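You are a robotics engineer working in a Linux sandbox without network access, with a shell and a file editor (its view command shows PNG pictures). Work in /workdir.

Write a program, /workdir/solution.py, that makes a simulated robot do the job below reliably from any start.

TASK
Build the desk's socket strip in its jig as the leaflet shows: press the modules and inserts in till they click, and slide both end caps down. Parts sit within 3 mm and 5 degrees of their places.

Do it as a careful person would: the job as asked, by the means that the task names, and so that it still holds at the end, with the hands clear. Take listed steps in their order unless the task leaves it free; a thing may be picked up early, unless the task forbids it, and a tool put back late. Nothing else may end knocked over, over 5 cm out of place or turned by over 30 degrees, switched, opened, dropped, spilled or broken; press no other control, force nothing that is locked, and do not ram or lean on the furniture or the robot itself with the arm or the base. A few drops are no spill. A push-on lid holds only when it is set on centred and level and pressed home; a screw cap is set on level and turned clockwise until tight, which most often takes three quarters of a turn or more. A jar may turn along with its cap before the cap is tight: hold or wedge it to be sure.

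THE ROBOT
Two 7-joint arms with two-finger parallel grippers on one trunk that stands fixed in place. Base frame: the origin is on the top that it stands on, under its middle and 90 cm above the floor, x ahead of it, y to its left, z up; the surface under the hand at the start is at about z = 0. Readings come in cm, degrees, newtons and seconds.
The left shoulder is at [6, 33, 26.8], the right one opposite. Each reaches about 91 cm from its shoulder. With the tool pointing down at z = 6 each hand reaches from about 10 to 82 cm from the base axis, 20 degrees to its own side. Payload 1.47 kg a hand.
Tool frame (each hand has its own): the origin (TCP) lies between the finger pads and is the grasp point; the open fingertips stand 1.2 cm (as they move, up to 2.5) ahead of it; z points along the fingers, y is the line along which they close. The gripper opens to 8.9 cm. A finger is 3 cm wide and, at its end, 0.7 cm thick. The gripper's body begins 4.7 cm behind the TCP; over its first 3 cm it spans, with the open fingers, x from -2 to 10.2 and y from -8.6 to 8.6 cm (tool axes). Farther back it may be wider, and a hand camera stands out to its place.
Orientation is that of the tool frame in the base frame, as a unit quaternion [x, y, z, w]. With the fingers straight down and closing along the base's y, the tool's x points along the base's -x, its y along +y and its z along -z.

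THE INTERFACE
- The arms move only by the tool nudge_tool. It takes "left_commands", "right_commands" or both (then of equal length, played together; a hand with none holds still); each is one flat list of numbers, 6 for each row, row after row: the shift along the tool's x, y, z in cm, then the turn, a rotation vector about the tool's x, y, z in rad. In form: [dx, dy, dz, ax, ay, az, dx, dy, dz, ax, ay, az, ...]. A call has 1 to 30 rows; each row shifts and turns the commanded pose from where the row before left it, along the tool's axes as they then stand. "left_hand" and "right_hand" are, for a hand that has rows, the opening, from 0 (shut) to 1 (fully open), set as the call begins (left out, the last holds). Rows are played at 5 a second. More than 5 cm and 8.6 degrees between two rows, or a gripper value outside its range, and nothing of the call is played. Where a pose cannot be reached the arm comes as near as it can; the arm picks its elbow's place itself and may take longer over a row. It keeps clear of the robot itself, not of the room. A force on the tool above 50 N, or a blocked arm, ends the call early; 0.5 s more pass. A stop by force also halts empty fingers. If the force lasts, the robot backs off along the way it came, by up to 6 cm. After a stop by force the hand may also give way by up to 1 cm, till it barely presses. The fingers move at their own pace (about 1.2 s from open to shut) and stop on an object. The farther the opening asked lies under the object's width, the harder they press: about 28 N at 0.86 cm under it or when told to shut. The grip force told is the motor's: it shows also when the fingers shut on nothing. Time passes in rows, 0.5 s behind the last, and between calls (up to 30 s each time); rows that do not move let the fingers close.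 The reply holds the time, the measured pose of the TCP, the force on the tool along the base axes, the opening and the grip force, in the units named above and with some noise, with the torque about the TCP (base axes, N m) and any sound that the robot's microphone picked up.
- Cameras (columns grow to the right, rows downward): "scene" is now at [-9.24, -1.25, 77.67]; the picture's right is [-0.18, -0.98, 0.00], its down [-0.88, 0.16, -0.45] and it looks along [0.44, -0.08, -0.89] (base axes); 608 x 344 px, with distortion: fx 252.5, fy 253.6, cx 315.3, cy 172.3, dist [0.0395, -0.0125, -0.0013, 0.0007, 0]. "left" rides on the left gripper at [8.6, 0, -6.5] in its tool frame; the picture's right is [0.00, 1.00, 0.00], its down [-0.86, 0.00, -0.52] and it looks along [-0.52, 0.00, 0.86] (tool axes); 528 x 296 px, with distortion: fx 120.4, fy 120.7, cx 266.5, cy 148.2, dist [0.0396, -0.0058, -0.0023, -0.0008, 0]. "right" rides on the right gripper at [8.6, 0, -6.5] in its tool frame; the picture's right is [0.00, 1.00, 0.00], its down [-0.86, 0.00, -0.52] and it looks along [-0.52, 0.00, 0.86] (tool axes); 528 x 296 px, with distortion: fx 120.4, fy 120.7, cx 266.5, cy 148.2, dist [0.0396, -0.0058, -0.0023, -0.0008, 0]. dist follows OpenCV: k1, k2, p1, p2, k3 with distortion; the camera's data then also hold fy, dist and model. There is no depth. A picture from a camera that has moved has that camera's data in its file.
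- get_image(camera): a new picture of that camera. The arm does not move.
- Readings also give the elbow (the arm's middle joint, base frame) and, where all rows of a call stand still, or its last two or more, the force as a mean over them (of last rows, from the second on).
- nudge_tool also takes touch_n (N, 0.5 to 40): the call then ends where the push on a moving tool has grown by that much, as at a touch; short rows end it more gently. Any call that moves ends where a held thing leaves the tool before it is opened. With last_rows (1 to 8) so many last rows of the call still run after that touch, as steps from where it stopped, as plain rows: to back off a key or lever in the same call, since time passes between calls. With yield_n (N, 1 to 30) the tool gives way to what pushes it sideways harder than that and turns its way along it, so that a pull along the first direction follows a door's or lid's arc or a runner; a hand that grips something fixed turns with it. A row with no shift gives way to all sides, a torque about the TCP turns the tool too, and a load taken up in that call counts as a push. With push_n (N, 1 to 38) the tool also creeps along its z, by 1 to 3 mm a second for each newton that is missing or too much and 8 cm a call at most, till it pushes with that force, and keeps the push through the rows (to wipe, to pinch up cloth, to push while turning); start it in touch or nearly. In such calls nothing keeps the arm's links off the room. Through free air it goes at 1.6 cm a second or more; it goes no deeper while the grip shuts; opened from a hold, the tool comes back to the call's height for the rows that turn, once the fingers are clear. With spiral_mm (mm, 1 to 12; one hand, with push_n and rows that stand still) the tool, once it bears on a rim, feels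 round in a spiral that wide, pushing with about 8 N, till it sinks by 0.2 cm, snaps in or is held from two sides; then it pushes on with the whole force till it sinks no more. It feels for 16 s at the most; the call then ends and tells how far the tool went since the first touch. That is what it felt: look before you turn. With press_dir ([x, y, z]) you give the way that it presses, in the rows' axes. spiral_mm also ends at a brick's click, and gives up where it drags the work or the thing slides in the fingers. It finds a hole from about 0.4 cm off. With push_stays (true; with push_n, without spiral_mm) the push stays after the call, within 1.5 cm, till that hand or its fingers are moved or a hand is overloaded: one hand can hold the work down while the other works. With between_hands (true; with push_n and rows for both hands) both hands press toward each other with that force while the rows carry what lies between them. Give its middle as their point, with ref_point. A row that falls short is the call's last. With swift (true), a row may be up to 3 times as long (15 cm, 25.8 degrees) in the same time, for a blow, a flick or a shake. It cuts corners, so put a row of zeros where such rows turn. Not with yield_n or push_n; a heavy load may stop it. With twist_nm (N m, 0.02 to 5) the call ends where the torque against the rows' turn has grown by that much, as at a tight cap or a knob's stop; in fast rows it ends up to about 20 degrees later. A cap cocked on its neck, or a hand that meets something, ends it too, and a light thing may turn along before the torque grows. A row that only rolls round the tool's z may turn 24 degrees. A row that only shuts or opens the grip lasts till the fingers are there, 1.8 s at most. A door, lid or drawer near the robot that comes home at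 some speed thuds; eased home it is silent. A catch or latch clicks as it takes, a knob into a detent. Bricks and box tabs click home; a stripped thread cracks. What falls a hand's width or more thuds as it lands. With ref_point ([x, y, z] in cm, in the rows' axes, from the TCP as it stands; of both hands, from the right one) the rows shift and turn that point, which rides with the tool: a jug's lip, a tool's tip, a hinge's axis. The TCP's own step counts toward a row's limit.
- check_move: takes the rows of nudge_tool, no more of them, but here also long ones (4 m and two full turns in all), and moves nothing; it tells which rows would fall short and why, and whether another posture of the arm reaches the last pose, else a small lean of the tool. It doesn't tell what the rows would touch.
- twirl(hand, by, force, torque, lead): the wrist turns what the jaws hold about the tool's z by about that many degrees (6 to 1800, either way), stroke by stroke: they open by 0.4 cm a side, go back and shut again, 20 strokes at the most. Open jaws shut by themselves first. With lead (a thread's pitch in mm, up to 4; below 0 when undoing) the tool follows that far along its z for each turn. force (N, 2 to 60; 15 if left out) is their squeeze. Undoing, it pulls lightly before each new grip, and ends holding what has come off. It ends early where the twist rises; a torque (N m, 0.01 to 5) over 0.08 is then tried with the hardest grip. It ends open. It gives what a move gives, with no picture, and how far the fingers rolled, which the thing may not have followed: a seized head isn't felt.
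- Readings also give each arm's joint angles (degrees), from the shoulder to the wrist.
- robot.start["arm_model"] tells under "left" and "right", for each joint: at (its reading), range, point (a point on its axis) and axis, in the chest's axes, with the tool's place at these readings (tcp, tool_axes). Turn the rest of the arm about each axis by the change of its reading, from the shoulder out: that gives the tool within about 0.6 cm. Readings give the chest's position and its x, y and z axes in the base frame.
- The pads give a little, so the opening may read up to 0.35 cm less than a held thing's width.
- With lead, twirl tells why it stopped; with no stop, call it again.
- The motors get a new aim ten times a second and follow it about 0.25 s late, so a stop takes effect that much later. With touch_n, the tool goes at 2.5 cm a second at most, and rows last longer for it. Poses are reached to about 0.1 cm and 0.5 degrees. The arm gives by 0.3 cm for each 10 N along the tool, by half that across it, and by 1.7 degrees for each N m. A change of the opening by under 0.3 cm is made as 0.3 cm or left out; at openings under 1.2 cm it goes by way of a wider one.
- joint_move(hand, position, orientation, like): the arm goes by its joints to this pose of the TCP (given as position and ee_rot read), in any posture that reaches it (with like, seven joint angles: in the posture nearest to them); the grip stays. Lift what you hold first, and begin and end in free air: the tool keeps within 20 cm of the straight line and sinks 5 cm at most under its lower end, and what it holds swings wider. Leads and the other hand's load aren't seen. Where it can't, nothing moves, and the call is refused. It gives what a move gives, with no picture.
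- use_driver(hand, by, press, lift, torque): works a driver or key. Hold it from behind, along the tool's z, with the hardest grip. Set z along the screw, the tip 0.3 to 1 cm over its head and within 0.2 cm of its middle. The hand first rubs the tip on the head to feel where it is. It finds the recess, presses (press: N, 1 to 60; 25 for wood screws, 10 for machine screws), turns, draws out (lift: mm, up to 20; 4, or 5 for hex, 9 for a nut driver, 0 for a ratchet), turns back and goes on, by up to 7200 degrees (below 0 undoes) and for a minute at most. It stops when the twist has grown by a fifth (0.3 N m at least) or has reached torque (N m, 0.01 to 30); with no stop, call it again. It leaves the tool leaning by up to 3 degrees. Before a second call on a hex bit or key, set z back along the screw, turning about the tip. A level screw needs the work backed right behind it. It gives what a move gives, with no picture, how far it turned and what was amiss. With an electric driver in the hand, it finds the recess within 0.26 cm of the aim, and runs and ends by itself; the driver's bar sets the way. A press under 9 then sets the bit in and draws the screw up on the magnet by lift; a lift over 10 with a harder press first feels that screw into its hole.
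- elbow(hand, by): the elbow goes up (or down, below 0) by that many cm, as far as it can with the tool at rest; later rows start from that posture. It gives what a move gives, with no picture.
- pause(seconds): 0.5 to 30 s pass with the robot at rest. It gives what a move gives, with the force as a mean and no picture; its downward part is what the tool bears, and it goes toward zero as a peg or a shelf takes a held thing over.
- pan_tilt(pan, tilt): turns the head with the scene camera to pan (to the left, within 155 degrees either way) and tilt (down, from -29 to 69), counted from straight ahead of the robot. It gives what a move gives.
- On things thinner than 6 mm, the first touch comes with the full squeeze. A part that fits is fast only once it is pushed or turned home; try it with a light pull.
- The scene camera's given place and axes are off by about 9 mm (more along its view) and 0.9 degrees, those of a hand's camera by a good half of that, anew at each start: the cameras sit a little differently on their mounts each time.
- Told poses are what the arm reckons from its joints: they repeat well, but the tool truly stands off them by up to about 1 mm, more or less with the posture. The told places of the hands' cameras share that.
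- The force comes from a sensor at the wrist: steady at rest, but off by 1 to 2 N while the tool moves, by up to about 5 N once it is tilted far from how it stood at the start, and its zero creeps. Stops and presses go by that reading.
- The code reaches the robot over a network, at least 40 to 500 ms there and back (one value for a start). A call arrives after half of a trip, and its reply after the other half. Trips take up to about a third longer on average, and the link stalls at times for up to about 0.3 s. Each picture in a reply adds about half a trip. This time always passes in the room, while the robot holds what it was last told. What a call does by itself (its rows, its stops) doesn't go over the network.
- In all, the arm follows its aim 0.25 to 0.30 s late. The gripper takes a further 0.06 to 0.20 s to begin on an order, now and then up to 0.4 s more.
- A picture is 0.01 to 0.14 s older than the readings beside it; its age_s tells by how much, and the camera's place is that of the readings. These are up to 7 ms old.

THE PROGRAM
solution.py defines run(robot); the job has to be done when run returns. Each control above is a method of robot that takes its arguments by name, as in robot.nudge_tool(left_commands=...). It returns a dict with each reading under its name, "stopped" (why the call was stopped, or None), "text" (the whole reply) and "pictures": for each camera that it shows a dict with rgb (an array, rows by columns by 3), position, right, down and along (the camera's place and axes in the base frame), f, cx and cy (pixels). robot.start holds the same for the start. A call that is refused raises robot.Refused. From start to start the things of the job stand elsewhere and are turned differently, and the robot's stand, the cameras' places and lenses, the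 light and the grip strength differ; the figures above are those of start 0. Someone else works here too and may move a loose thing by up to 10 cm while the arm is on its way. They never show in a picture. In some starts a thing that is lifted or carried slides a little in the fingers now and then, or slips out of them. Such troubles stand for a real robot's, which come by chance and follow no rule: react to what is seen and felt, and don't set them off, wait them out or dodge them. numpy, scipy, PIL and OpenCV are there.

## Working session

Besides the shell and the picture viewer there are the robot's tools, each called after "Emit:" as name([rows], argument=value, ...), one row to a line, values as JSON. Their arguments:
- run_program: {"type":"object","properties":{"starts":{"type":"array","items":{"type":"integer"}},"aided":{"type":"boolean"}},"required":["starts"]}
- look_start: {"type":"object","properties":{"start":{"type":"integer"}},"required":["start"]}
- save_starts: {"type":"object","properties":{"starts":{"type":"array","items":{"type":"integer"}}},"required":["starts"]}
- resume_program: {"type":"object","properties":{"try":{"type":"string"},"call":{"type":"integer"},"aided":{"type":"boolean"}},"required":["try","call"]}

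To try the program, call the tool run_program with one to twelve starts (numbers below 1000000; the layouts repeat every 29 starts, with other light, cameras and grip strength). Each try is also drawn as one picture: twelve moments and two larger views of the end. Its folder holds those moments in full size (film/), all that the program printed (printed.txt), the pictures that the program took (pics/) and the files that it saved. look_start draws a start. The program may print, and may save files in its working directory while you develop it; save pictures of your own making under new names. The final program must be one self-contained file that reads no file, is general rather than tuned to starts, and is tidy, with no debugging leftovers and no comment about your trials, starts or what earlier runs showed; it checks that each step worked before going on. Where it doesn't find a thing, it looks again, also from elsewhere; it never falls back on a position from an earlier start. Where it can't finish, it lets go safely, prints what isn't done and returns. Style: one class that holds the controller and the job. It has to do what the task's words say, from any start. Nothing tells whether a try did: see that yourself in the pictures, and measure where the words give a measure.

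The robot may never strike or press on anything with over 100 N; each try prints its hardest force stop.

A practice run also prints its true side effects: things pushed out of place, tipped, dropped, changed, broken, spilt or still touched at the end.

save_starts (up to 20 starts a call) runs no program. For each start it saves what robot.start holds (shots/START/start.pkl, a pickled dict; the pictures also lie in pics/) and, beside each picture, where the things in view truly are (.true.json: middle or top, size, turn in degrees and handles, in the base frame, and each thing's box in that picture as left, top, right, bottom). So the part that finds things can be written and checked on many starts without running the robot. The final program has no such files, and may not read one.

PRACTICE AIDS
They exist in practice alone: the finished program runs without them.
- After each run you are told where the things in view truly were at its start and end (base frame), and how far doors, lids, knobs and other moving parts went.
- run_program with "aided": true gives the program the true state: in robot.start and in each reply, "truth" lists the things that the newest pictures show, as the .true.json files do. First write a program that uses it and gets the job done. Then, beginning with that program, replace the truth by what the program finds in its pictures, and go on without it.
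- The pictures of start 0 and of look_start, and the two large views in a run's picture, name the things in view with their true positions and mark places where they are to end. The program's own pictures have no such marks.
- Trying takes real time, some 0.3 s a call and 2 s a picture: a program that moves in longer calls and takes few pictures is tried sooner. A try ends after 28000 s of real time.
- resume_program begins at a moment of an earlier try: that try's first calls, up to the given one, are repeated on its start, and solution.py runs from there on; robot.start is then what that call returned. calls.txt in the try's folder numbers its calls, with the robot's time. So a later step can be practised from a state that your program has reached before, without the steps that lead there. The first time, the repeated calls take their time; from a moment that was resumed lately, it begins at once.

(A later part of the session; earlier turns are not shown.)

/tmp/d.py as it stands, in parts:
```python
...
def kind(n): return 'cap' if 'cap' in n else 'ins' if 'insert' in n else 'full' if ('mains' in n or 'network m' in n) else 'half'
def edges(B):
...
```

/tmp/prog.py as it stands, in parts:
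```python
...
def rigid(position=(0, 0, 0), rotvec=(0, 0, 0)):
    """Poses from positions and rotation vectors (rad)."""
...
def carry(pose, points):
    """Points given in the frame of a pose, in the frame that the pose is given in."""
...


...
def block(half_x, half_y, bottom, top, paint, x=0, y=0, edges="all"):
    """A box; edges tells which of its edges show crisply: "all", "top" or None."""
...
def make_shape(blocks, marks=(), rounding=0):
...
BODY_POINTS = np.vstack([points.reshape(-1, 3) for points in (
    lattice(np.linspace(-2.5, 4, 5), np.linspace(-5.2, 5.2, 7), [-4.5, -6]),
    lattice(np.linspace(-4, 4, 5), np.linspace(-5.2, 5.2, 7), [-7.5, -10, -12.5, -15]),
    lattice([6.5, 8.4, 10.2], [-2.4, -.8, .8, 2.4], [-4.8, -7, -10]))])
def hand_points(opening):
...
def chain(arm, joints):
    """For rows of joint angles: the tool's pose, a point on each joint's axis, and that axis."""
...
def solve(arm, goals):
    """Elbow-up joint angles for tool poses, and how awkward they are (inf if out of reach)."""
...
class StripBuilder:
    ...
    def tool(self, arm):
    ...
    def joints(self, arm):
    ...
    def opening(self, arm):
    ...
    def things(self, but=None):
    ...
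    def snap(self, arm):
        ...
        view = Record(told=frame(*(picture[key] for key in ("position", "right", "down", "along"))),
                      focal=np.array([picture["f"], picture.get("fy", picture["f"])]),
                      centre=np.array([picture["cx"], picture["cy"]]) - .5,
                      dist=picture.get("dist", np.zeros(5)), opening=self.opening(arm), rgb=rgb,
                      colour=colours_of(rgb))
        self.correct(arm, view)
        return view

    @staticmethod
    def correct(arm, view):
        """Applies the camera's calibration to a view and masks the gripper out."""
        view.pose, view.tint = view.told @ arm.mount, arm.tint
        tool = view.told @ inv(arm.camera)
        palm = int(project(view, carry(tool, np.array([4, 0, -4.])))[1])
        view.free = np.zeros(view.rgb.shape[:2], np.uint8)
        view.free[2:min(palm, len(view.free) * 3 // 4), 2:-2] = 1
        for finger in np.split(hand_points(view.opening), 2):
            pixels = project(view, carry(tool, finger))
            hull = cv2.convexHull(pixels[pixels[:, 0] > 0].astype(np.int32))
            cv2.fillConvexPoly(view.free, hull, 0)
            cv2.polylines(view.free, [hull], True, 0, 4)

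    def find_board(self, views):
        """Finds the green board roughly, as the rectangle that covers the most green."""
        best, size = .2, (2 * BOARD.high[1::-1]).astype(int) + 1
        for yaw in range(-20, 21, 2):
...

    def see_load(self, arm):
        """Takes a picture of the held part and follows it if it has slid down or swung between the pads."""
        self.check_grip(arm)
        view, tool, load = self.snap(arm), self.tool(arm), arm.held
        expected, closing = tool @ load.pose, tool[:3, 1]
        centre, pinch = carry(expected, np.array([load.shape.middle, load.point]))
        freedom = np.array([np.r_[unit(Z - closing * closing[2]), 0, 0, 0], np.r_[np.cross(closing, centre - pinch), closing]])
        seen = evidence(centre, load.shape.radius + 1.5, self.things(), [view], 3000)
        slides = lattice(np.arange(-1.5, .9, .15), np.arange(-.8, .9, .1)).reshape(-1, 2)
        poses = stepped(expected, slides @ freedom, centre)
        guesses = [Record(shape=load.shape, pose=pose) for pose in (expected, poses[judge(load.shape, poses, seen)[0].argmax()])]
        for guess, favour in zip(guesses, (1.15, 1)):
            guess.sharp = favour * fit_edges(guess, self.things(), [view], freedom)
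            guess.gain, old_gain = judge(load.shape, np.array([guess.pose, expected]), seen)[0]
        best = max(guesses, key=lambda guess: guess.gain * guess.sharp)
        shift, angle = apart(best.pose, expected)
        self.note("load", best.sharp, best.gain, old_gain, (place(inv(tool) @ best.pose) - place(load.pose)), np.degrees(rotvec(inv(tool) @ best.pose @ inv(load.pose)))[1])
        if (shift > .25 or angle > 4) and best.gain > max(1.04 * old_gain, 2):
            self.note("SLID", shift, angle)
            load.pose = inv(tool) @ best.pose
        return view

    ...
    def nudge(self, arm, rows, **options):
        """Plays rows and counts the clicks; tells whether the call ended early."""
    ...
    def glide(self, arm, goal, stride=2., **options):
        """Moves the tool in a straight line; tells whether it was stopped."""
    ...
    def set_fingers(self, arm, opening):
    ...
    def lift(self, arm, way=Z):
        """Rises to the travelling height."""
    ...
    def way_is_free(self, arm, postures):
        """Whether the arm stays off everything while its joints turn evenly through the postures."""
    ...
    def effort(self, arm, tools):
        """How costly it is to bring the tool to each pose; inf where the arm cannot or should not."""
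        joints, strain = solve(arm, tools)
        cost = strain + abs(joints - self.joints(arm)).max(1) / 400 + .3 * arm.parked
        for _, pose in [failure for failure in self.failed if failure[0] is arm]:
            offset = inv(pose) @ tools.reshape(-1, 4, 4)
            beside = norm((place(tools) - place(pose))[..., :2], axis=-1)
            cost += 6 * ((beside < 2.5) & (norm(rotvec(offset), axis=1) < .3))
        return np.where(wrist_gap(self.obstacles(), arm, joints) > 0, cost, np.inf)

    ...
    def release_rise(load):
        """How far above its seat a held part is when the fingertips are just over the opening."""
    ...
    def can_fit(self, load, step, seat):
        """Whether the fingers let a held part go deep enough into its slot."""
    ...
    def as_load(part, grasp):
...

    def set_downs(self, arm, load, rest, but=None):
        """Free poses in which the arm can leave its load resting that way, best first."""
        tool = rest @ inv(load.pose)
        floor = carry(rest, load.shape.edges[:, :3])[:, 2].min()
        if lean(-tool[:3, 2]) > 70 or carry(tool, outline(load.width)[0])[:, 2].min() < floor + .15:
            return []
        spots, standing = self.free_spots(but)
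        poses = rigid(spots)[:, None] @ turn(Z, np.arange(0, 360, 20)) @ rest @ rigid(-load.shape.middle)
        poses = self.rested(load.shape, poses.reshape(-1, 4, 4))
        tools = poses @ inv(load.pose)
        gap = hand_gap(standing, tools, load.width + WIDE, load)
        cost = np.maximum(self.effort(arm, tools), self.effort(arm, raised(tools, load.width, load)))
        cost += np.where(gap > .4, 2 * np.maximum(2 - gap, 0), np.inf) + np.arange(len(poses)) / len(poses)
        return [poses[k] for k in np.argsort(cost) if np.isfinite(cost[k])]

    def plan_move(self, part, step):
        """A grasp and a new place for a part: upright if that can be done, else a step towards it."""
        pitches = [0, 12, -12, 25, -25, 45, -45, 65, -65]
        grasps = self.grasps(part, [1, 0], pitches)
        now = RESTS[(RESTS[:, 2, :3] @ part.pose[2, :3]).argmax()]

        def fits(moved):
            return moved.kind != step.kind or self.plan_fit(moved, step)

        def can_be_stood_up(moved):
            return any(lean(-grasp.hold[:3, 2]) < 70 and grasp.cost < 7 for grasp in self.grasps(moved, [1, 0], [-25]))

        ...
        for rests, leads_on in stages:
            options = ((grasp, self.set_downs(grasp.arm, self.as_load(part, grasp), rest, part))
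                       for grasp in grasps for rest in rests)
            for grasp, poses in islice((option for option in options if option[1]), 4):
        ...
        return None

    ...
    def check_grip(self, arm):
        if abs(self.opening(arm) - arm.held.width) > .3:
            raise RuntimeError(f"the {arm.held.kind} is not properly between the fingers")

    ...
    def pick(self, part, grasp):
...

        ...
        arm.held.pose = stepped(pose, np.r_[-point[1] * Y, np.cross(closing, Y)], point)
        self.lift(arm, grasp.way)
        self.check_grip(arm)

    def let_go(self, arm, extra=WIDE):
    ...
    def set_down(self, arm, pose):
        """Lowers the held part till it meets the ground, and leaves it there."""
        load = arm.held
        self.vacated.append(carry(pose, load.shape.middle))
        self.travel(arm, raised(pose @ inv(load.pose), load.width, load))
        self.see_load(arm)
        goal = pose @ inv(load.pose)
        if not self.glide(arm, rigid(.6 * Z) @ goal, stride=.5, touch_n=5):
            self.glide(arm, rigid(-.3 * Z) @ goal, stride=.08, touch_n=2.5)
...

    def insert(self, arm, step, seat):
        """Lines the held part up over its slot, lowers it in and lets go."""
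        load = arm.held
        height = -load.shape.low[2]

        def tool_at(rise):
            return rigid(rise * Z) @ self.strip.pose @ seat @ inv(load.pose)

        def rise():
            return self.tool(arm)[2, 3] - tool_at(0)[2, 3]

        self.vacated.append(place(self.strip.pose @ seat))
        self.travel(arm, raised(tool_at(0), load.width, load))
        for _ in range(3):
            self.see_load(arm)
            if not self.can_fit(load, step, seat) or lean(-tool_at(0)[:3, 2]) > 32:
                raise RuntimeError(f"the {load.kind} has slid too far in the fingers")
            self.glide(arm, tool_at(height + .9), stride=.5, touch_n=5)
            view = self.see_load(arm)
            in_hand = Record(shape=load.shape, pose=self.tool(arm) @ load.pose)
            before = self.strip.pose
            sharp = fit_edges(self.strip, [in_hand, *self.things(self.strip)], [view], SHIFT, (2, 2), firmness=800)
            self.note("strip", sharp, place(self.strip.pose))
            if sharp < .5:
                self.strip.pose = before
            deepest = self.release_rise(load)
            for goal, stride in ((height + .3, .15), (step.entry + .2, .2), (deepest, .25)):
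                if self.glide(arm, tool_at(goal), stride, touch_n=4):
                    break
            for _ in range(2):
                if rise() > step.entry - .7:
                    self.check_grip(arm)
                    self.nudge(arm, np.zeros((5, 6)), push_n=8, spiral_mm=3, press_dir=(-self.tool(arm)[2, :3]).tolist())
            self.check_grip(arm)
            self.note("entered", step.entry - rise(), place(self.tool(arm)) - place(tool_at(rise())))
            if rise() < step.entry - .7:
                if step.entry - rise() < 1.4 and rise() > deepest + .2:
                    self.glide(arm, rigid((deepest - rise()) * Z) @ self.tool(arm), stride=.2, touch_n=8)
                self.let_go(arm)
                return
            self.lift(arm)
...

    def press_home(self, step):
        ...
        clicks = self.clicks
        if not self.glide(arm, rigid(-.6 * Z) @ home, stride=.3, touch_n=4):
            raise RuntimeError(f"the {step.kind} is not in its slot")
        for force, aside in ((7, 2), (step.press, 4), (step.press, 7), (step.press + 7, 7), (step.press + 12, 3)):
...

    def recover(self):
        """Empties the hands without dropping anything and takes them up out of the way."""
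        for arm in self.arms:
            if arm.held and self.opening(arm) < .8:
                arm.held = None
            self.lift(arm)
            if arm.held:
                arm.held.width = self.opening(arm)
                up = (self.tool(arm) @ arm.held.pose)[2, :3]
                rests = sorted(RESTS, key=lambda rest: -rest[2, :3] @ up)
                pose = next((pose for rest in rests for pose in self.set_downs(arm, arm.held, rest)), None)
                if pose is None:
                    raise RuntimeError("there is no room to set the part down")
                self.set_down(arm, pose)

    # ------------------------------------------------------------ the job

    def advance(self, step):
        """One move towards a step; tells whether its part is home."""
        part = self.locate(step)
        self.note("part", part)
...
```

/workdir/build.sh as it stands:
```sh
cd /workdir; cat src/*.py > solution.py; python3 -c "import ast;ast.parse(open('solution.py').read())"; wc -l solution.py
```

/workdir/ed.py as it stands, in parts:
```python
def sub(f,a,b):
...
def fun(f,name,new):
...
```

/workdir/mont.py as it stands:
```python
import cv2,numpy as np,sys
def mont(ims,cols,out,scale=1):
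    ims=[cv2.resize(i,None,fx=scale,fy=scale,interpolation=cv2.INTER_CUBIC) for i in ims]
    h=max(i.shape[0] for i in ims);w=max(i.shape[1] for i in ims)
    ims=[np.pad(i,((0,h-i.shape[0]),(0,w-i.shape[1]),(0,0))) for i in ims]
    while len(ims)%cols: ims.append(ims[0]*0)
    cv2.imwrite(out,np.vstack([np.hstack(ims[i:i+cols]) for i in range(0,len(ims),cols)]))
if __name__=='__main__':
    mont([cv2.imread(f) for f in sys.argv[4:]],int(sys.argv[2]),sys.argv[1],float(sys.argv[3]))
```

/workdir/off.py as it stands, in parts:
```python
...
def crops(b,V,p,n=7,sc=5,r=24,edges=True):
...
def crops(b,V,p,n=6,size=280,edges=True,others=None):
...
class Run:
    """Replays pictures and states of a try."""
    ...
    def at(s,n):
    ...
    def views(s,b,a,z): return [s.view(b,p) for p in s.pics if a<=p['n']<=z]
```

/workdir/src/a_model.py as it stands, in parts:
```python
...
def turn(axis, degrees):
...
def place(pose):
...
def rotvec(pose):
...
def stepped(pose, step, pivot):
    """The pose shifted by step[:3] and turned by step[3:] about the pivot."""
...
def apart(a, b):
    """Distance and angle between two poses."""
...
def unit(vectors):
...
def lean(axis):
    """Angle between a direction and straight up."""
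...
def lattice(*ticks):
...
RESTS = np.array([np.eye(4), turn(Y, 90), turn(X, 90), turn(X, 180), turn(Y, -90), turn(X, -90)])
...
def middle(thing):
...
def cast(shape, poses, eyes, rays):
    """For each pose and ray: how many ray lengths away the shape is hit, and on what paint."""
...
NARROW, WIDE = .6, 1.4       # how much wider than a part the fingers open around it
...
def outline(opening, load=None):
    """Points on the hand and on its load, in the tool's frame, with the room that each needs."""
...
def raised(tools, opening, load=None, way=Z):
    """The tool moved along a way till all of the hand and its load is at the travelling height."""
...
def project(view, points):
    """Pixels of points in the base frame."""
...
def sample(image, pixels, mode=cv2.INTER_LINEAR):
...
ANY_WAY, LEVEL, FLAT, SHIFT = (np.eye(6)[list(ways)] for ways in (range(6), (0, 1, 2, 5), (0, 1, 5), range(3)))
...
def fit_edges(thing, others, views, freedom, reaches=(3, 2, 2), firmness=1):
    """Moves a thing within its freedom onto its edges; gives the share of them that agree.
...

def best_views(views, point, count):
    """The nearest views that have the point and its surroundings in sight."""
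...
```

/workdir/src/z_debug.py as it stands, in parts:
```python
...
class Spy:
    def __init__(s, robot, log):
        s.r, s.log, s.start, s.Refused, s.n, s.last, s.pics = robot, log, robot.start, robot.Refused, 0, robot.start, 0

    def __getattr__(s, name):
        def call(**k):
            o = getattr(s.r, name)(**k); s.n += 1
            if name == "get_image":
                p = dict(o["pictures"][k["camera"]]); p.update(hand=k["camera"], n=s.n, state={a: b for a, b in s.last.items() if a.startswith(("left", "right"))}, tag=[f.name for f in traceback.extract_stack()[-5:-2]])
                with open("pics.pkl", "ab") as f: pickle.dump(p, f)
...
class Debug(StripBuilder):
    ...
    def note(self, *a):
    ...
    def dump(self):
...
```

```bash
cd /workdir && cat > t8.py <<'E'
from off import *
rows=[]
for nm in sys.argv[1:]:
    R=Run(nm); b=R.at(10**6)
    L=[(a,p,0,6.4) for a,p in b.failed]
    for p in R.pics:
        b.reading=p['state']; a=b.arms[p['hand']=='right']; L.append((a,b.tool(a),1,b.opening(a)))
    for arm,pose,ok,op in L:
        j,s=solve(arm,pose); o=[a for a in b.arms if a is not arm][0]; T,P,A=chain(arm,j)
        r=lambda q: norm((np.atleast_2d(q)-o.points[0])[:,:2],axis=1).min()
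        rows.append([ok,arm.side,r(carry(pose,BODY_POINTS)),r(carry(pose,hand_points(op))),r(carry(pose,np.outer([-17,-21,-25],Z))),r(P[0,5]),r(P[0,4]),r(.7*P[0,5]+.3*P[0,3]),pose[2,3]])
rows=np.unique(np.round(rows,1),axis=0); print(rows[(rows[:,0]==0)|(rows[:,2]<13)|(rows[:,3]<14)|(rows[:,4]<20)|(rows[:,5]<20.5)])
print(carry(inv(T[0]),P[0,3:]))
E
python3 t8.py 009_start{5,16,19,22,18,2} 008_start26
```

```text
[[ 0.  -1.   7.5 15.2 17.  18.3 18.3 24.  11.1]
 [ 0.  -1.   9.5  9.3 16.  18.3 18.3 24.8  9.8]
 [ 0.  -1.   9.7 12.1 15.3 18.4 18.4 25.5 11.5]
 [ 0.  -1.  10.2  8.1 15.6 20.7 20.7 28.6 11.5]
 [ 0.  -1.  10.3  8.3 17.8 20.4 20.4 25.5 11.9]
 [ 0.  -1.  10.9 10.2 17.3 20.2 20.2 26.7 10.5]
 [ 0.  -1.  11.4 11.2 17.9 22.1 22.1 29.2  9.8]
 [ 0.  -1.  12.7 15.2 17.  18.3 18.3 24.  11.1]
 [ 0.   1.   8.  10.9 12.  15.1 15.1 22.7 10.5]
 [ 0.   1.   8.3  8.1 14.8 14.3 14.3 19.4 10.5]
 [ 0.   1.   9.2 12.4 17.3 19.1 19.1 25.   9.7]
 [ 0.   1.  10.  10.2 16.5 20.8 20.8 28.1  9.8]
 [ 0.   1.  10.2 10.4 16.7 16.9 16.9 21.9 10.5]
 [ 0.   1.  10.3 13.  14.3 17.  17.  24.   9.8]
 [ 0.   1.  11.1  9.  16.6 21.5 21.5 29.4 11.9]
 [ 0.   1.  11.3 10.9 17.8 21.  21.  27.8 10.7]
 [ 0.   1.  11.4 10.1 17.5 22.4 22.4 30.  10.5]
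 [ 0.   1.  11.4 11.4 18.  18.7 18.7 23.8  9.7]
 [ 0.   1.  11.8 14.  17.4 22.3 22.3 29.8  9.8]
 [ 0.   1.  11.9 10.6 19.6 22.3 22.3 27.3 10.9]
 [ 0.   1.  12.7 10.9 18.4 20.8 20.8 26.9  9.8]
 [ 0.   1.  24.6 26.3 30.4 32.  32.  36.2 11.6]
 [ 0.   1.  67.1 69.4 71.8 69.  69.  67.   5.5]
 [ 1.  -1.   9.5 18.3 20.  22.1 22.1 27.7  9.8]
 [ 1.  -1.   9.6 18.4 19.9 23.1 23.1 29.5  9.8]
 [ 1.  -1.   9.6 18.5 19.9 21.4 21.4 26.7  9.8]
 [ 1.  -1.   9.6 18.7 19.7 24.1 24.1 31.1  9.8]
 [ 1.  -1.  10.2 19.3 20.4 21.2 21.2 25.9  9.8]
 [ 1.  -1.  10.3 17.9 20.6 21.3 21.3 26.  10.4]
 [ 1.  -1.  11.4 19.3 21.8 25.6 25.6 32.1 10.5]
 [ 1.  -1.  12.1 11.9 18.7 20.6 20.6 26.3  9.9]
 [ 1.  -1.  12.9 11.8 21.9 23.3 23.3 25.3 10.8]
 [ 1.  -1.  13.4 10.6 19.3 20.2 20.2 25.1  9.9]
 [ 1.  -1.  13.4 15.7 18.8 23.5 23.5 30.8  9.8]
 [ 1.  -1.  13.5 18.  17.6 20.5 20.5 27.1 11.2]
 [ 1.  -1.  13.6 18.1 17.6 20.6 20.6 27.3 13.1]
 [ 1.  -1.  14.1 16.3 19.1 22.2 22.2 28.8 12. ]
 [ 1.  -1.  14.2 10.8 19.6 22.  22.  27.9  9.8]
 [ 1.  -1.  14.3 11.3 20.  20.1 20.1 24.2  9.8]
 [ 1.  -1.  14.8 17.2 19.9 21.4 21.4 26.7 10.4]
 [ 1.  -1.  14.9 17.4 19.4 22.2 22.2 28.3  9.9]
 [ 1.  -1.  15.  11.7 20.6 23.8 23.8 30.1  9.9]
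 [ 1.  -1.  16.  12.9 21.6 25.  25.  31.2  9.9]
 [ 1.  -1.  16.  12.9 21.7 26.5 26.5 33.6  9.9]
 [ 1.   1.   9.3 18.1 19.6 24.7 24.7 32.1  9.8]
 [ 1.   1.   9.5 17.3 19.9 22.7 22.7 28.8  9.8]
 [ 1.   1.   9.5 17.6 20.  22.8 22.8 28.9  9.7]
 [ 1.   1.   9.6 13.4 18.3 20.  20.  25.7  9.8]
 [ 1.   1.   9.6 13.5 18.3 20.1 20.1 25.7  9.7]
 [ 1.   1.   9.6 17.  19.8 23.2 23.2 29.6  9.7]
 [ 1.   1.   9.8 18.8 20.  23.  23.  29.2  9.8]
 [ 1.   1.  10.3 17.8 20.6 20.7 20.7 24.9  9.8]
 [ 1.   1.  10.6 19.2 21.  27.2 27.2 35.   9.8]
 [ 1.   1.  11.1 12.9 18.8 20.5 20.5 26.1  9.8]
 [ 1.   1.  11.5 12.3 22.1 23.4 23.4 28.4 10.9]
 [ 1.   1.  11.7 12.8 19.1 20.8 20.8 26.3  9.8]
 [ 1.   1.  12.  10.4 20.5 21.7 21.7 24.7 11.9]
 [ 1.   1.  12.5 11.4 19.  21.4 21.4 27.4  9.8]
 [ 1.   1.  12.5 14.2 19.1 22.9 22.9 29.8 11.8]
 [ 1.   1.  12.6 11.4 19.1 21.5 21.5 27.5  9.8]
 [ 1.   1.  12.6 14.2 19.1 23.  23.  29.8 10.8]
 [ 1.   1.  12.7  9.9 18.6 21.5 21.5 27.8  9.7]
 [ 1.   1.  12.7 11.4 21.4 24.  24.  28.3 10.9]
 [ 1.   1.  12.8 12.4 19.3 21.8 21.8 27.8  9.8]
 [ 1.   1.  12.9 12.8 19.5 21.9 21.9 27.8  9.8]
 [ 1.   1.  13.3 10.2 18.9 20.  20.  25.1  9.8]
 [ 1.   1.  13.6 10.2 24.3 27.8 27.8 30.9 12. ]
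 [ 1.   1.  13.7 10.1 25.1 27.9 27.9 29.2 13. ]
 [ 1.   1.  13.8 15.2 19.8 23.4 23.4 30.   9.8]
 [ 1.   1.  14.  12.2 20.4 22.1 22.1 27.4  9.8]
 [ 1.   1.  14.  13.  20.2 19.8 19.8 23.5 11.4]
 [ 1.   1.  14.  15.7 19.9 22.5 22.5 28.5  9.8]
 [ 1.   1.  14.2 11.  19.7 19.2 19.2 23.1  9.7]
 [ 1.   1.  14.9 17.4 19.1 18.6 18.6 22.6  9.8]
 [ 1.   1.  15.5 12.4 21.2 25.  25.  31.5  9.8]
 [ 1.   1.  15.6 12.4 21.1 24.9 24.9 31.4  9.8]
 [ 1.   1.  15.8 21.3 19.5 23.2 23.2 30.1 12.8]
 [ 1.   1.  15.9 21.4 19.5 23.2 23.2 30.  10.9]
 [ 1.   1.  16.3 12.8 21.5 25.  25.  31.4  9.8]
 [ 1.   1.  16.3 12.9 21.6 25.1 25.1 31.5  9.7]
 [ 1.   1.  21.1 30.6 19.5 26.  26.  29.2 11.9]]
[[-12.16  37.97 -38.51]
 [ -2.32   7.24 -24.68]
 [ -2.32   7.24 -24.68]
 [ -0.     0.   -14.98]]
```

```bash
cd /workdir && grep -v " pic " runs/009_start2/log.txt | sed -n '/call 121/,/call 131/p' | cut -c1-150; echo; grep -v " pic " runs/009_start2/log.txt | sed -n '/call 236/,$p' | grep -v "^  \." | cut -c1-150 | head -12; echo;  grep -v " pic " runs/009_start5/log.txt | grep -B4 -A3 "not properly\|not as wide" | cut -c1-190;  grep -v " pic " runs/009_start5/log.txt | grep -A16 "^move network insert . 45" | cut -c1-190
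```

```text
===== white mains module call 121 cpu 9.74 missing {}
part white mains module [45.53 26.92  2.99] yaw 66.6 lean 0 g/a 3.5 su 0.94 sh 0.86
fit left axis 1 cost 0.5/1.1 tip [ 0.  -0.  -1.8] z [ 0. -0. -1.]
  .122 t195.1 joint r [20.83, -53.37, 38.01] F[0.4, -0.2, -0.8] w3.16/0.0   
  .123 t196.0 joint r [20.04, -57.29, 35.96] F[0.1, -0.1, -0.4] w3.16/0.1   
  .124 t197.4 nudge l [20.01, 57.24, 35.94] F[-0.6, -0.1, -0.3] w6.28/0.0 {'left_hand': 0.71}  
  .125 t200.0 joint l [38.66, 17.11, 15.44] F[-0.3, -0.5, -0.3] w6.28/0.1   
  .126 t200.9 joint l [42.08, 19.19, 11.46] F[-0.5, -0.2, -0.2] w6.28/0.1   
  .128 t202.9 joint l [45.52, 26.88, 10.47] F[-0.6, -0.3, -0.3] w6.28/0.0   
approach 2 0.93 [ 0.03 -0.01 -0.01] 0.11 white mains module [45.56 26.91  2.98] yaw 66.7 lean 0 g/a 3.5 su 0.94 sh 0.86
  .130 t205.4 nudge l [45.62, 26.84, 7.02] F[-0.1, -0.2, 0.5] w6.28/0.0 {'touch_n': 4} stopped in row 9 (left hand): the force on the tool changed by 
SETBACK the fingers did not get around the white mains module
  .131 t207.2 nudge l [45.52, 26.94, 10.22] F[-0.3, -0.2, -0.8] w6.28/0.0   
===== white mains module call 131 cpu 9.97 missing {'white mains module': 1}

===== charging module call 236 cpu 13.37 missing {'charging module': 1}
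study [26.52 -1.71  5.42]
[26.48 -2.93  5.9 ] 0.81 charging module [26.19 -2.52  2.64] yaw 0.7 lean 0 g/a 1.0 su 0.85 sh 0.33
[26.48  1.57  5.9 ] 0.69 charging module [26.49 -1.69  3.52] yaw -90.9 lean 0 g/a 0.5 su 0.78 sh 0.35
study [38.75 13.79  3.02]
[26.48 -2.93  5.9 ] 0.80 charging module [26.21 -2.79  3.5 ] yaw -176.4 lean 34 g/a 0.6 su 0.88 sh 0.37
[26.49  2.07  5.9 ] 0.75 charging module [26.33 -2.37  3.09] yaw -86.5 lean 10 g/a 0.4 su 0.85 sh 0.35
[26.48 -2.93  5.9 ] 0.84 charging module [26.67 -2.55  2.84] yaw -3.2 lean 69 g/a 1.6 su 0.87 sh 0.30
[26.49  2.57  5.9 ] 0.75 charging module [26.6  -0.94  2.96] yaw -94.9 lean 19 g/a 1.3 su 0.82 sh 0.30
[26.47 -5.93  5.9 ] 0.36 charging module [26.04 -3.23  3.77] yaw -28.3 lean 95 g/a 1.3 su 0.84 sh 0.28
[27.48 -0.43  5.9 ] 0.28 charging module [26.52 -2.62  3.74] yaw -115.3 lean 11 g/a 1.1 su 0.87 sh 0.23
[26.48 -2.93  5.9 ] 0.82 charging module [26.41 -2.51  1.9 ] yaw -91.0 lean 102 g/a 1.4 su 0.88 sh 0.36

  .224 t369.5 nudge r [33.54, -20.91, 6.11] F[-0.3, -0.1, 0.2] w6.24/0.1 {'touch_n': 4}  
  .225 t371.0 nudge r [33.46, -20.91, 5.46] F[-0.1, -0.2, 0.0] w6.24/0.1 {'touch_n': 4}  
  .226 t373.2 nudge r [33.48, -21.01, 5.47] F[0.0, 0.2, -0.1] w4.88/27.7 {'right_hand': 0.0}  
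  .227 t375.1 nudge r [33.43, -21.03, 8.79] F[0.0, 0.1, 0.0] w3.41/1.4 {'touch_n': 18} stopped in row 2 (right hand): the held thing left the tool; the commanded pose is now the 
SETBACK the switch module is not properly between the fingers
  .228 t377.4 nudge r [33.4, -21.05, 12.79] F[-0.2, -0.3, -0.1] w0.0/22.7 {'touch_n': 18}  
  .229 t378.6 joint r [38.46, -20.02, 12.8] F[-0.3, -0.4, 0.1] w0.0/22.7   
load 0.00 0.30 -12.80 [ 0.18  0.   -0.3 ] -22.92
--
  .418 t675.8 nudge l [39.03, 24.47, 5.96] F[0.1, 0.1, 0.1] w6.24/0.1 {'touch_n': 4}  
  .419 t677.0 nudge l [39.03, 24.49, 5.58] F[0.1, 0.3, 0.5] w6.24/0.1 {'touch_n': 4}  
  .420 t678.7 nudge l [39.04, 24.48, 5.59] F[0.2, 0.5, 0.5] w0.0/20.5 {'left_hand': 0.0}  
  .421 t680.4 nudge l [39.04, 24.48, 5.58] F[0.2, 0.4, 0.4] w5.49/0.0 {'left_hand': 0.62}  
SETBACK what the fingers closed on is not as wide as the white mains module
  .422 t681.8 nudge l [39.03, 24.46, 10.39] F[0.0, 0.4, 0.1] w5.49/0.1   
===== white mains module call 422 cpu 26.30 missing {'white mains module': 1}
study [39.02 24.44  2.97]
--
SLID 0.51 40.03
truth white mains module [21.5  -0.09 11.25] yaw 89.7 lean 40 [21.5, 1.0, 10.2] 90.00 0
SETBACK the white mains module has slid too far in the fingers
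  .445 t715.0 joint l [31.28, -16.98, 12.2] F[0.0, 0.4, 0.0] w4.32/1.3   
SETBACK the white mains module is not properly between the fingers
  .446 t715.8 joint l [31.27, -17.02, 12.21] F[-0.3, 0.2, 0.4] w0.0/8.1  stopped (left hand): the held thing left the tool; the commanded pose is now the measured  
SETBACK the white mains module is not properly between the fingers
===== white mains module call 446 cpu 28.15 missing {'white mains module': 1}
study [ 31.47 -17.01   2.88]
  .447 t718.2 nudge l [31.26, -17.01, 12.2] F[-0.1, 0.2, 0.3] w8.88/0.1 {'left_hand': 1.0}  
move network insert [ 45.62 -12.9    0.92] yaw 3.6 lean 86 g/a 2.9 su 0.84 sh 0.95 left axis 1 cost 6.7/0.0 tip [ 0.   0.  -1.5] z [1. 0. 0.] to [ 30.88 -18.04   1.65] up [-1.  0.  0.]
  .617 t1010.7 nudge l [42.22, -10.42, 9.78] F[0.2, 0.0, 1.1] w5.01/0.0 {'left_hand': 0.56}  
  .618 t1016.6 joint l [44.75, -6.62, 11.92] F[-0.1, 0.4, 0.8] w5.01/0.1   
  .620 t1017.9 joint l [45.12, -12.62, 10.86] F[0.1, 0.1, 0.6] w5.01/0.0   
approach 2 0.93 [ 0.04 -0.04 -0.06] 0.00 network insert [ 45.65 -12.94   0.85] yaw 3.6 lean 86 g/a 2.9 su 0.84 sh 0.95
  .622 t1019.7 nudge l [45.1, -12.61, 10.84] F[0.2, 0.4, 0.7] w2.48/0.1 {'left_hand': 0.28}  
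  .623 t1023.4 nudge l [45.24, -12.97, 3.81] F[0.2, 0.1, 0.7] w2.48/0.2 {'touch_n': 4}  
  .624 t1024.8 nudge l [45.07, -12.89, 3.33] F[0.5, 0.1, 1.0] w2.48/0.2 {'touch_n': 4}  
  .625 t1026.1 nudge l [45.07, -12.89, 3.34] F[0.2, 0.2, 1.5] w1.92/28.0 {'left_hand': 0.0}  
  .626 t1030.0 nudge l [45.16, -12.7, 11.48] F[0.2, 0.1, 0.9] w1.92/27.8 {'touch_n': 18}  
  .627 t1035.1 joint l [32.52, -16.56, 11.53] F[-0.4, 0.1, 1.0] w0.0/22.6  stopped (left hand): the held thing left the tool; the commanded pose is now the measured  
SETBACK the arm found no way
===== network insert call 627 cpu 34.68 missing {'network insert': 1}
study [ 31.47 -17.01   1.65]
  .628 t1037.5 nudge l [32.57, -16.54, 11.51] F[0.1, 0.2, 1.2] w8.88/0.1 {'left_hand': 1.0}  
  .629 t1039.1 joint l [28.17, -14.46, 9.71] F[0.3, 0.0, 0.7] w8.88/0.0   
  .631 t1041.5 joint l [33.63, -16.03, 9.77] F[0.3, 0.1, 0.9] w8.88/0.0   
```

```bash
cd /workdir && grep -v " pic " runs/009_start2/log.txt | sed -n '/call 131/,/call 168/p' | grep -v "^  \." | cut -c1-150 | head -5; cat > t9.py <<'E'
from off import *
R=Run(sys.argv[1]); a,z=map(int,sys.argv[2:4]); b=R.at(a); V=R.views(b,a,z); c=np.array(list(map(float,sys.argv[4:7])))
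t=Record(shape=make_shape([block(3.5,3.5,-2,2,'white')]),pose=rigid(c))
o=crops(b,V,t,6,400,False); cv2.imwrite('/tmp/o.png',np.vstack([np.hstack(o[:3]),np.hstack(o[3:])]))
E
python3 t9.py 009_start2 237 250 26.4 -2.8 5.1
```

```text
===== white mains module call 131 cpu 9.97 missing {'white mains module': 1}
study [45.56 26.91  2.98]
[42.03 31.04  1.5 ] 0.71 white mains module [42.04 30.67  2.98] yaw 62.6 lean 0 g/a 3.8 su 0.98 sh 0.88
part white mains module [42.04 30.67  2.98] yaw 62.6 lean 0 g/a 3.8 su 0.98 sh 0.88
fit left axis 1 cost 0.1/0.4 tip [ 0.   0.  -1.8] z [ 0.  0. -1.]
```

View /tmp/o.png

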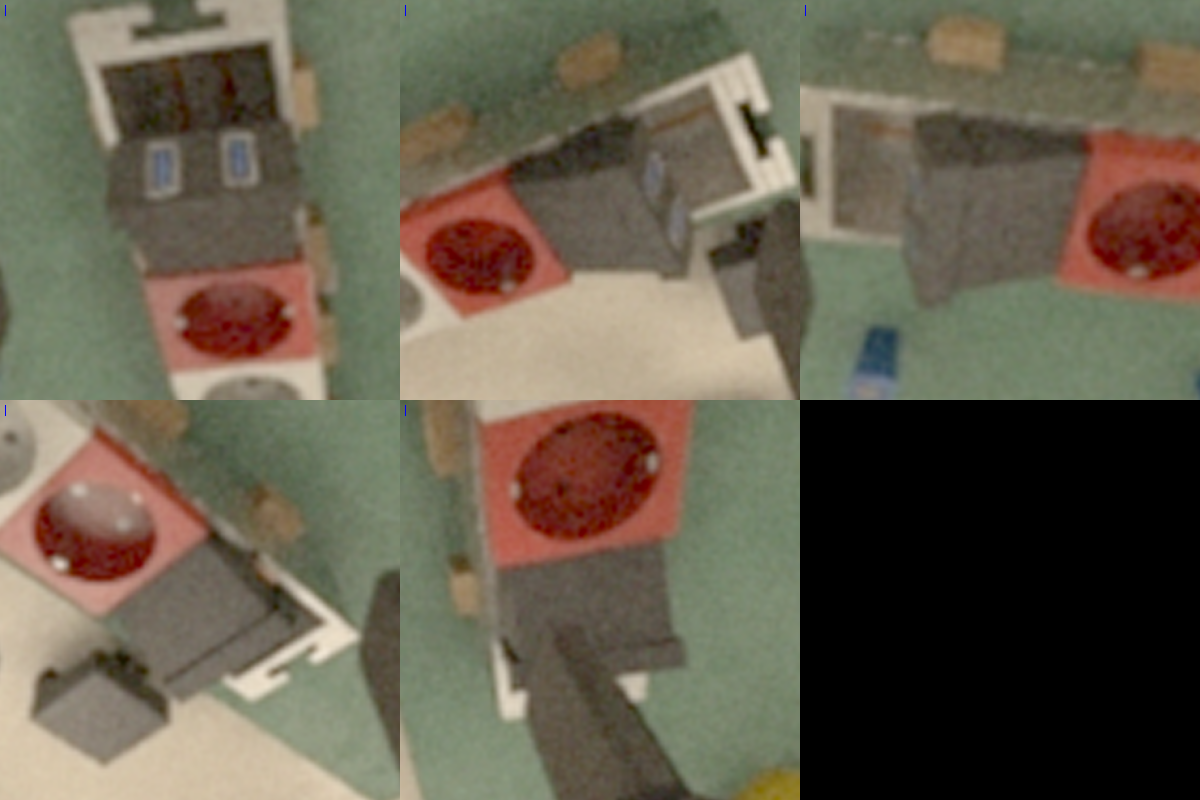

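```bash
cd /workdir && python3 - <<'E'
from ed import *
fun('b','see_load','''
    def memorise_load(self, arm):
        """Keeps the pattern on the part that was just gripped, to tell later whether it has slid."""
        view, load = self.snap(arm), arm.held
        pose, eye = self.tool(arm) @ load.pose, place(view.pose)
        ticks = np.arange(-load.shape.radius, load.shape.radius, .1)
        rays = carry(pose, load.shape.middle) + lattice(ticks[::2], ticks) @ view.pose[:3, :2].T - eye
        depth = cast(load.shape, pose[None], eye, rays.reshape(-1, 3))[0].reshape(rays.shape[:2])
        skin = carry(inv(pose), eye + depth[..., None] * rays)
        inside = cv2.erode(sample(view.free, project(view, eye + rays)) * (depth < 999), np.ones((3, 7)))[:, 1:-1] > 0
        load.pairs = np.vstack([skin[:, :-2][inside], skin[:, 2:][inside]])
        load.pattern = pattern(view, carry(pose, load.pairs))

    def follow_load(self, arm, view):
        """Finds out whether the held part has slid down or swung between the pads, and by how much."""
        self.check_grip(arm)
        tool, load = self.tool(arm), arm.held
        expected, closing = tool @ load.pose, tool[:3, 1]
        freedom = np.array([np.r_[unit(Z - closing * closing[2]), 0, 0, 0], np.r_[0, 0, 0, closing]])
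        slides = lattice(np.arange(-30, 21) / 20, np.arange(-12, 13) / 16).reshape(-1, 2)
        poses = stepped(expected, slides @ freedom, carry(expected, load.point))
        match = pattern(view, carry(poses, load.pairs)) @ load.pattern - abs(slides) @ (.1, .4)
        still, best = match[(abs(slides) < (.12, .07)).all(1)].max(), match.argmax()
        self.note("load", still, match[best], slides[best] * (1, 57.3))
        if match[best] < max(still + .15, .45):
            return False
        self.note("SLID", slides[best] * (1, 57.3))
        load.pose = inv(tool) @ poses[best]
        return True
''')
sub('a','''def best_views(''','''def pattern(view, pairs):
    """The steps in colour from each point of the first half to its partner in the second, as a unit vector."""
    soft = np.log(cv2.GaussianBlur(view.rgb, (0, 0), 1.5, sigmaY=.8) + 15)
    first, second = np.split(sample(soft, project(view, pairs)), 2, axis=-2)
    return unit(np.tanh(5 * (second - first)).reshape(*pairs.shape[:-2], -1))


def best_views(''')
sub('d','''        self.lift(arm, grasp.way)
        self.check_grip(arm)
''','''        self.memorise_load(arm)
        self.lift(arm, grasp.way)
        self.check_grip(arm)
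''')
sub('d','''        self.see_load(arm)
        goal = pose @ inv(load.pose)
''','''        self.follow_load(arm, self.snap(arm))
        goal = pose @ inv(load.pose)
''')
fun('d','insert','''
    def insert(self, arm, step, seat):
        """Lines the held part up over its slot, lowers it in and lets go."""
        load = arm.held
        height = -load.shape.low[2]

        def tool_at(rise):
            return rigid(rise * Z) @ self.strip.pose @ seat @ inv(load.pose)

        def rise():
            return self.tool(arm)[2, 3] - tool_at(0)[2, 3]

        self.travel(arm, raised(tool_at(0), load.width, load))
        for _ in range(4):
            if not self.can_fit(load, step, seat) or lean(-tool_at(0)[:3, 2]) > 32:
                raise RuntimeError(f"the {load.kind} has slid too far in the fingers")
            self.glide(arm, tool_at(height + .9), stride=.5, touch_n=5)
            view = self.snap(arm)
            if self.follow_load(arm, view):
                self.lift(arm)
                continue
            self.find_slot(view, Record(shape=load.shape, pose=self.tool(arm) @ load.pose))
            for goal, stride in ((height + .3, .15), (step.entry + .2, .2), (self.release_rise(load), .25)):
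                if self.glide(arm, tool_at(goal), stride, touch_n=4):
                    break
            for _ in range(2):
                if rise() > step.entry - .7:
                    self.check_grip(arm)
                    self.nudge(arm, np.zeros((5, 6)), push_n=8, spiral_mm=3, press_dir=(-self.tool(arm)[2, :3]).tolist())
            self.follow_load(arm, self.snap(arm))
            self.note("entered", step.entry - rise(), place(self.tool(arm)) - place(tool_at(rise())))
            if rise() < step.entry - .7 and apart(self.tool(arm), tool_at(0))[1] < 10:
                spare = rise() - self.release_rise(load)
                if rise() > step.entry - 1.4 and spare > .2:
                    self.glide(arm, rigid(-spare * Z) @ self.tool(arm), stride=.2, touch_n=8)
                self.let_go(arm)
                return
            self.lift(arm)
        raise RuntimeError(f"the {load.kind} does not go into its slot")
''')
sub('b','''    def memorise_load(''','''    def find_slot(self, view, in_hand):
        """Corrects the strip's place from a view taken right over it."""
        before = self.strip.pose
        sharp = fit_edges(self.strip, [in_hand, *self.things(self.strip)], [view], SHIFT, (2, 2), firmness=800)
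        self.note("strip", sharp, place(self.strip.pose))
        if sharp < .5:
            self.strip.pose = before

    def memorise_load(''')
fun('d','let_go','''
    def let_go(self, arm):
        self.vacated.append(carry(self.tool(arm), middle(arm.held)))
        self.set_fingers(arm, max(self.opening(arm), arm.held.width) + WIDE)
        arm.held = None
        self.lift(arm)
''')
sub('d',"        self.vacated.append(carry(pose, load.shape.middle))\n","")
fun('d','recover','''
    def recover(self):
        """Empties the hands without dropping anything and takes them up out of the way."""
        for arm in self.arms:
            if arm.held:
                self.set_fingers(arm, 0)
                if self.opening(arm) < .8:
                    self.vacated.append(place(self.tool(arm)))
                    arm.held = None
            self.lift(arm)
            if arm.held:
                arm.held.width = self.opening(arm)
                up = (self.tool(arm) @ arm.held.pose)[2, :3]
                rests = sorted((rest for rest in RESTS if self.can_rest(arm.held, rest)), key=lambda rest: -rest[2, :3] @ up)
                rests.append(turn(Y, 180) @ rigid(rotvec=rotvec(arm.held.pose)))
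                pose = next((pose for rest in rests for pose in self.set_downs(arm, arm.held, rest)), None)
                if pose is None:
                    raise RuntimeError("there is no room to set the part down")
                self.set_down(arm, pose)
''')
sub('d','''    def set_downs(self, arm, load, rest, but=None):
        """Free poses in which the arm can leave its load resting that way, best first."""
        tool = rest @ inv(load.pose)
        floor = carry(rest, load.shape.edges[:, :3])[:, 2].min()
        if lean(-tool[:3, 2]) > 70 or carry(tool, outline(load.width)[0])[:, 2].min() < floor + .15:
            return []
''','''    @staticmethod
    def can_rest(load, rest):
        """Whether the hand stays over the ground while its load rests that way."""
        tool = rest @ inv(load.pose)
        floor = carry(rest, load.shape.edges[:, :3])[:, 2].min()
        return lean(-tool[:3, 2]) < 70 and carry(tool, outline(load.width)[0])[:, 2].min() > floor + .15

    def set_downs(self, arm, load, rest, but=None):
        """Free poses in which the arm can leave its load resting that way, best first."""
''')
sub('d','''                       for grasp in grasps for rest in rests)''','''                       for grasp in grasps for rest in rests if self.can_rest(self.as_load(part, grasp), rest))''')
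fun('c','travel','''
    def swing(self, arm, goal, posture):
        """Turns the joints to a pose, or shifts straight to one that is near; tells whether the arm set off."""
        try:
            self.reading = self.robot.joint_move(hand=arm.name, position=place(goal).tolist(), like=posture.tolist(),
                                                 orientation=Rotation.from_matrix(goal[:3, :3]).as_quat().tolist())
        except self.robot.Refused:
            length, angle = apart(self.tool(arm), goal)
            self.note("refused", place(goal), length, angle)
            if length > 19 or angle > 15 or abs(posture - self.joints(arm)).max() > 60:
                return False
            self.glide(arm, goal, stride=.5, touch_n=6)
        return True

    def travel(self, arm, goal):
        """Goes through free air, by way of higher places if the direct way is not free."""
        def higher(pose, by):
            inward = (30, 12 * arm.side, 0) - place(pose) * (1, 1, 0)
            return rigid(unit(inward) * min(norm(inward), by) + min(by, max(38 - pose[2, 3], 0)) * Z) @ pose

        arm.parked = False
        for start_by, goal_by in sorted(product((0, 4, 12, 25), repeat=2), key=sum):
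            stops = [higher(pose, by) for pose, by in ((self.tool(arm), start_by), (goal, goal_by)) if by] + [goal]
            postures, strain = solve(arm, stops)
            if np.isinf(strain).any() or not self.way_is_free(arm, [self.joints(arm), *postures]):
                continue
            for stop, posture in zip(stops, postures):
                if not self.swing(arm, stop, posture):
                    break
                self.check_grip(arm)
                length, angle = apart(self.tool(arm), stop)
                if length > 1 or angle > 4:
                    self.failed.append((arm, goal))
                    raise RuntimeError("the arm was held up")
            else:
                return
        self.failed.append((arm, goal))
        raise RuntimeError("the arm found no way")
''')
sub('d',"        if abs(self.opening(arm) - arm.held.width) > .3:","        if arm.held and abs(self.opening(arm) - arm.held.width) > .3:")
sub('c','''        for _, pose in [failure''','''        cost += np.maximum(20 - norm((place(tools) - 20 * tools[..., :3, 2] - arm.points[0] * (1, -1, 1))[..., :2], axis=-1), 0)
        for _, pose in [failure''')
sub('d','''        if not self.glide(arm, rigid(-.6 * Z) @ home, stride=.3, touch_n=4):
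            raise''','''        touched = self.glide(arm, rigid(-.6 * Z) @ home, stride=.3, touch_n=4)
        if not touched or self.tool(arm)[2, 3] - home[2, 3] > step.entry - .5:
            raise''')
fun('z','see_load','''
    def follow_load(self, arm, view):
        self.dump()
        r = super().follow_load(arm, view)
        p = Record(kind=arm.held.kind, shape=arm.held.shape, pose=self.tool(arm) @ arm.held.pose)
        for t in self.robot.truth or []:
            if t["name"].endswith(p.kind) and norm(t["centre"] - middle(p)) < 2.5:
                e = t["centre"] - middle(p)
                self.note("truth", p, e, t["yaw"], t.get("tilt", 0), "WRONG" if norm(e) > .3 or abs(t.get("tilt", 0) - lean(p.pose[:3, 2])) > 6 else "")
        return r
''')
sub('z','''            if name == "get_image":
''','''            s.truth = o.get("truth")
            if name == "get_image":
''')
sub('z',"        s.r, s.log,","        s.truth = None\n        s.r, s.log,")
E
cat > t6.py <<'E'
from off import *
for nm in ('009_start5','009_start18'):
  R=Run(nm); P=[p for p in R.pics if 'see_load' in p['tag']]
  for p,q in zip(P,P[1:]):
    if q['n']-p['n']<4:
        b=R.at(p['n']); b.robot.p=p; b.reading=p['state']; arm=b.arms[p['hand']=='right']; b.memorise_load(arm); t0=time.time(); print(q['n'],arm.held.kind[:9],len(arm.held.pairs),end=' '); b.follow_load(arm,R.view(b,q))
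print(time.time()-t0)
E
python3 t6.py; grep -n "rows = np.pad" src/a_model.py
```

```text
56 switch mo 1418 load 0.59 0.73 [-0.3  -3.58]
90 switch mo 1508 load 0.64 0.64 [-0.15  0.  ]
118 switch mo 1458 load 0.57 0.68 [ 0.   -7.16]
147 switch mo 1428 load 0.72 0.72 [ 0.   -3.58]
175 switch mo 1426 load 0.56 0.63 [ 0.   -7.16]
203 switch mo 1492 load 0.65 0.65 [-0.05  0.  ]
258 switch mo 1448 load 0.72 0.72 [0. 0.]
286 switch mo 1488 load 0.97 0.97 [0. 0.]
313 fuse modu 1400 load 0.82 0.82 [0. 0.]
373 fuse modu 1520 load 0.98 0.98 [0. 0.]
399 white mai 2206 load 0.99 0.99 [0. 0.]
470 white mai 2230 load 0.96 0.96 [0.05 0.  ]
496 red mains 2232 load 0.96 0.96 [0. 0.]
534 charging  1548 load 0.91 0.91 [0. 0.]
566 network m 2002 load 0.93 0.93 [0. 0.]
593 network i 176 load 0.89 0.89 [0.05 0.  ]
682 network i 176 load 0.98 0.98 [0. 0.]
724 end cap 2066 load 0.85 0.85 [0.05 0.  ]
760 end cap 1722 load 0.90 0.90 [0. 0.]
56 switch mo 1484 load 0.97 0.97 [0. 0.]
82 fuse modu 1558 load 0.98 0.98 [0.05 0.  ]
108 white mai 2240 load 0.99 0.99 [0.05 0.  ]
135 white mai 2264 load 0.92 0.92 [0. 0.]
161 red mains 2240 load 0.99 0.99 [0. 0.]
198 charging  1474 load 0.96 0.96 [0. 0.]
207 charging  834 load 0.28 0.28 [0. 0.]
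233 network m 2252 load 0.97 0.97 [-0.05  0.  ]
261 network i 220 load 0.97 0.97 [0. 0.]
287 network i 220 load 0.97 0.97 [0. 0.]
324 end cap 2024 load 0.96 0.96 [0.05 0.  ]
359 end cap 1704 load 0.96 0.96 [0. 0.]
0.2015058994293213
423:    rows = np.pad(flat, ((0, 256 - len(flat) % 256), (0, 0))).reshape(-1, 256, 2)
```

```bash
cd /workdir && bash build.sh && cat > lg.sh <<'E'
# brief digest of logs
for d in "$@"; do echo "#### $d"; grep -E "SETBACK|SLID|WRONG|^move|refused|gone|CHAOS" runs/$d/log.txt | sed -E 's/ +/ /g' | cut -c1-${W:-150} | uniq -c | sed -E 's/^ +1 //' | head -${H:-40}; done
E
```

```text
1528 solution.py
```

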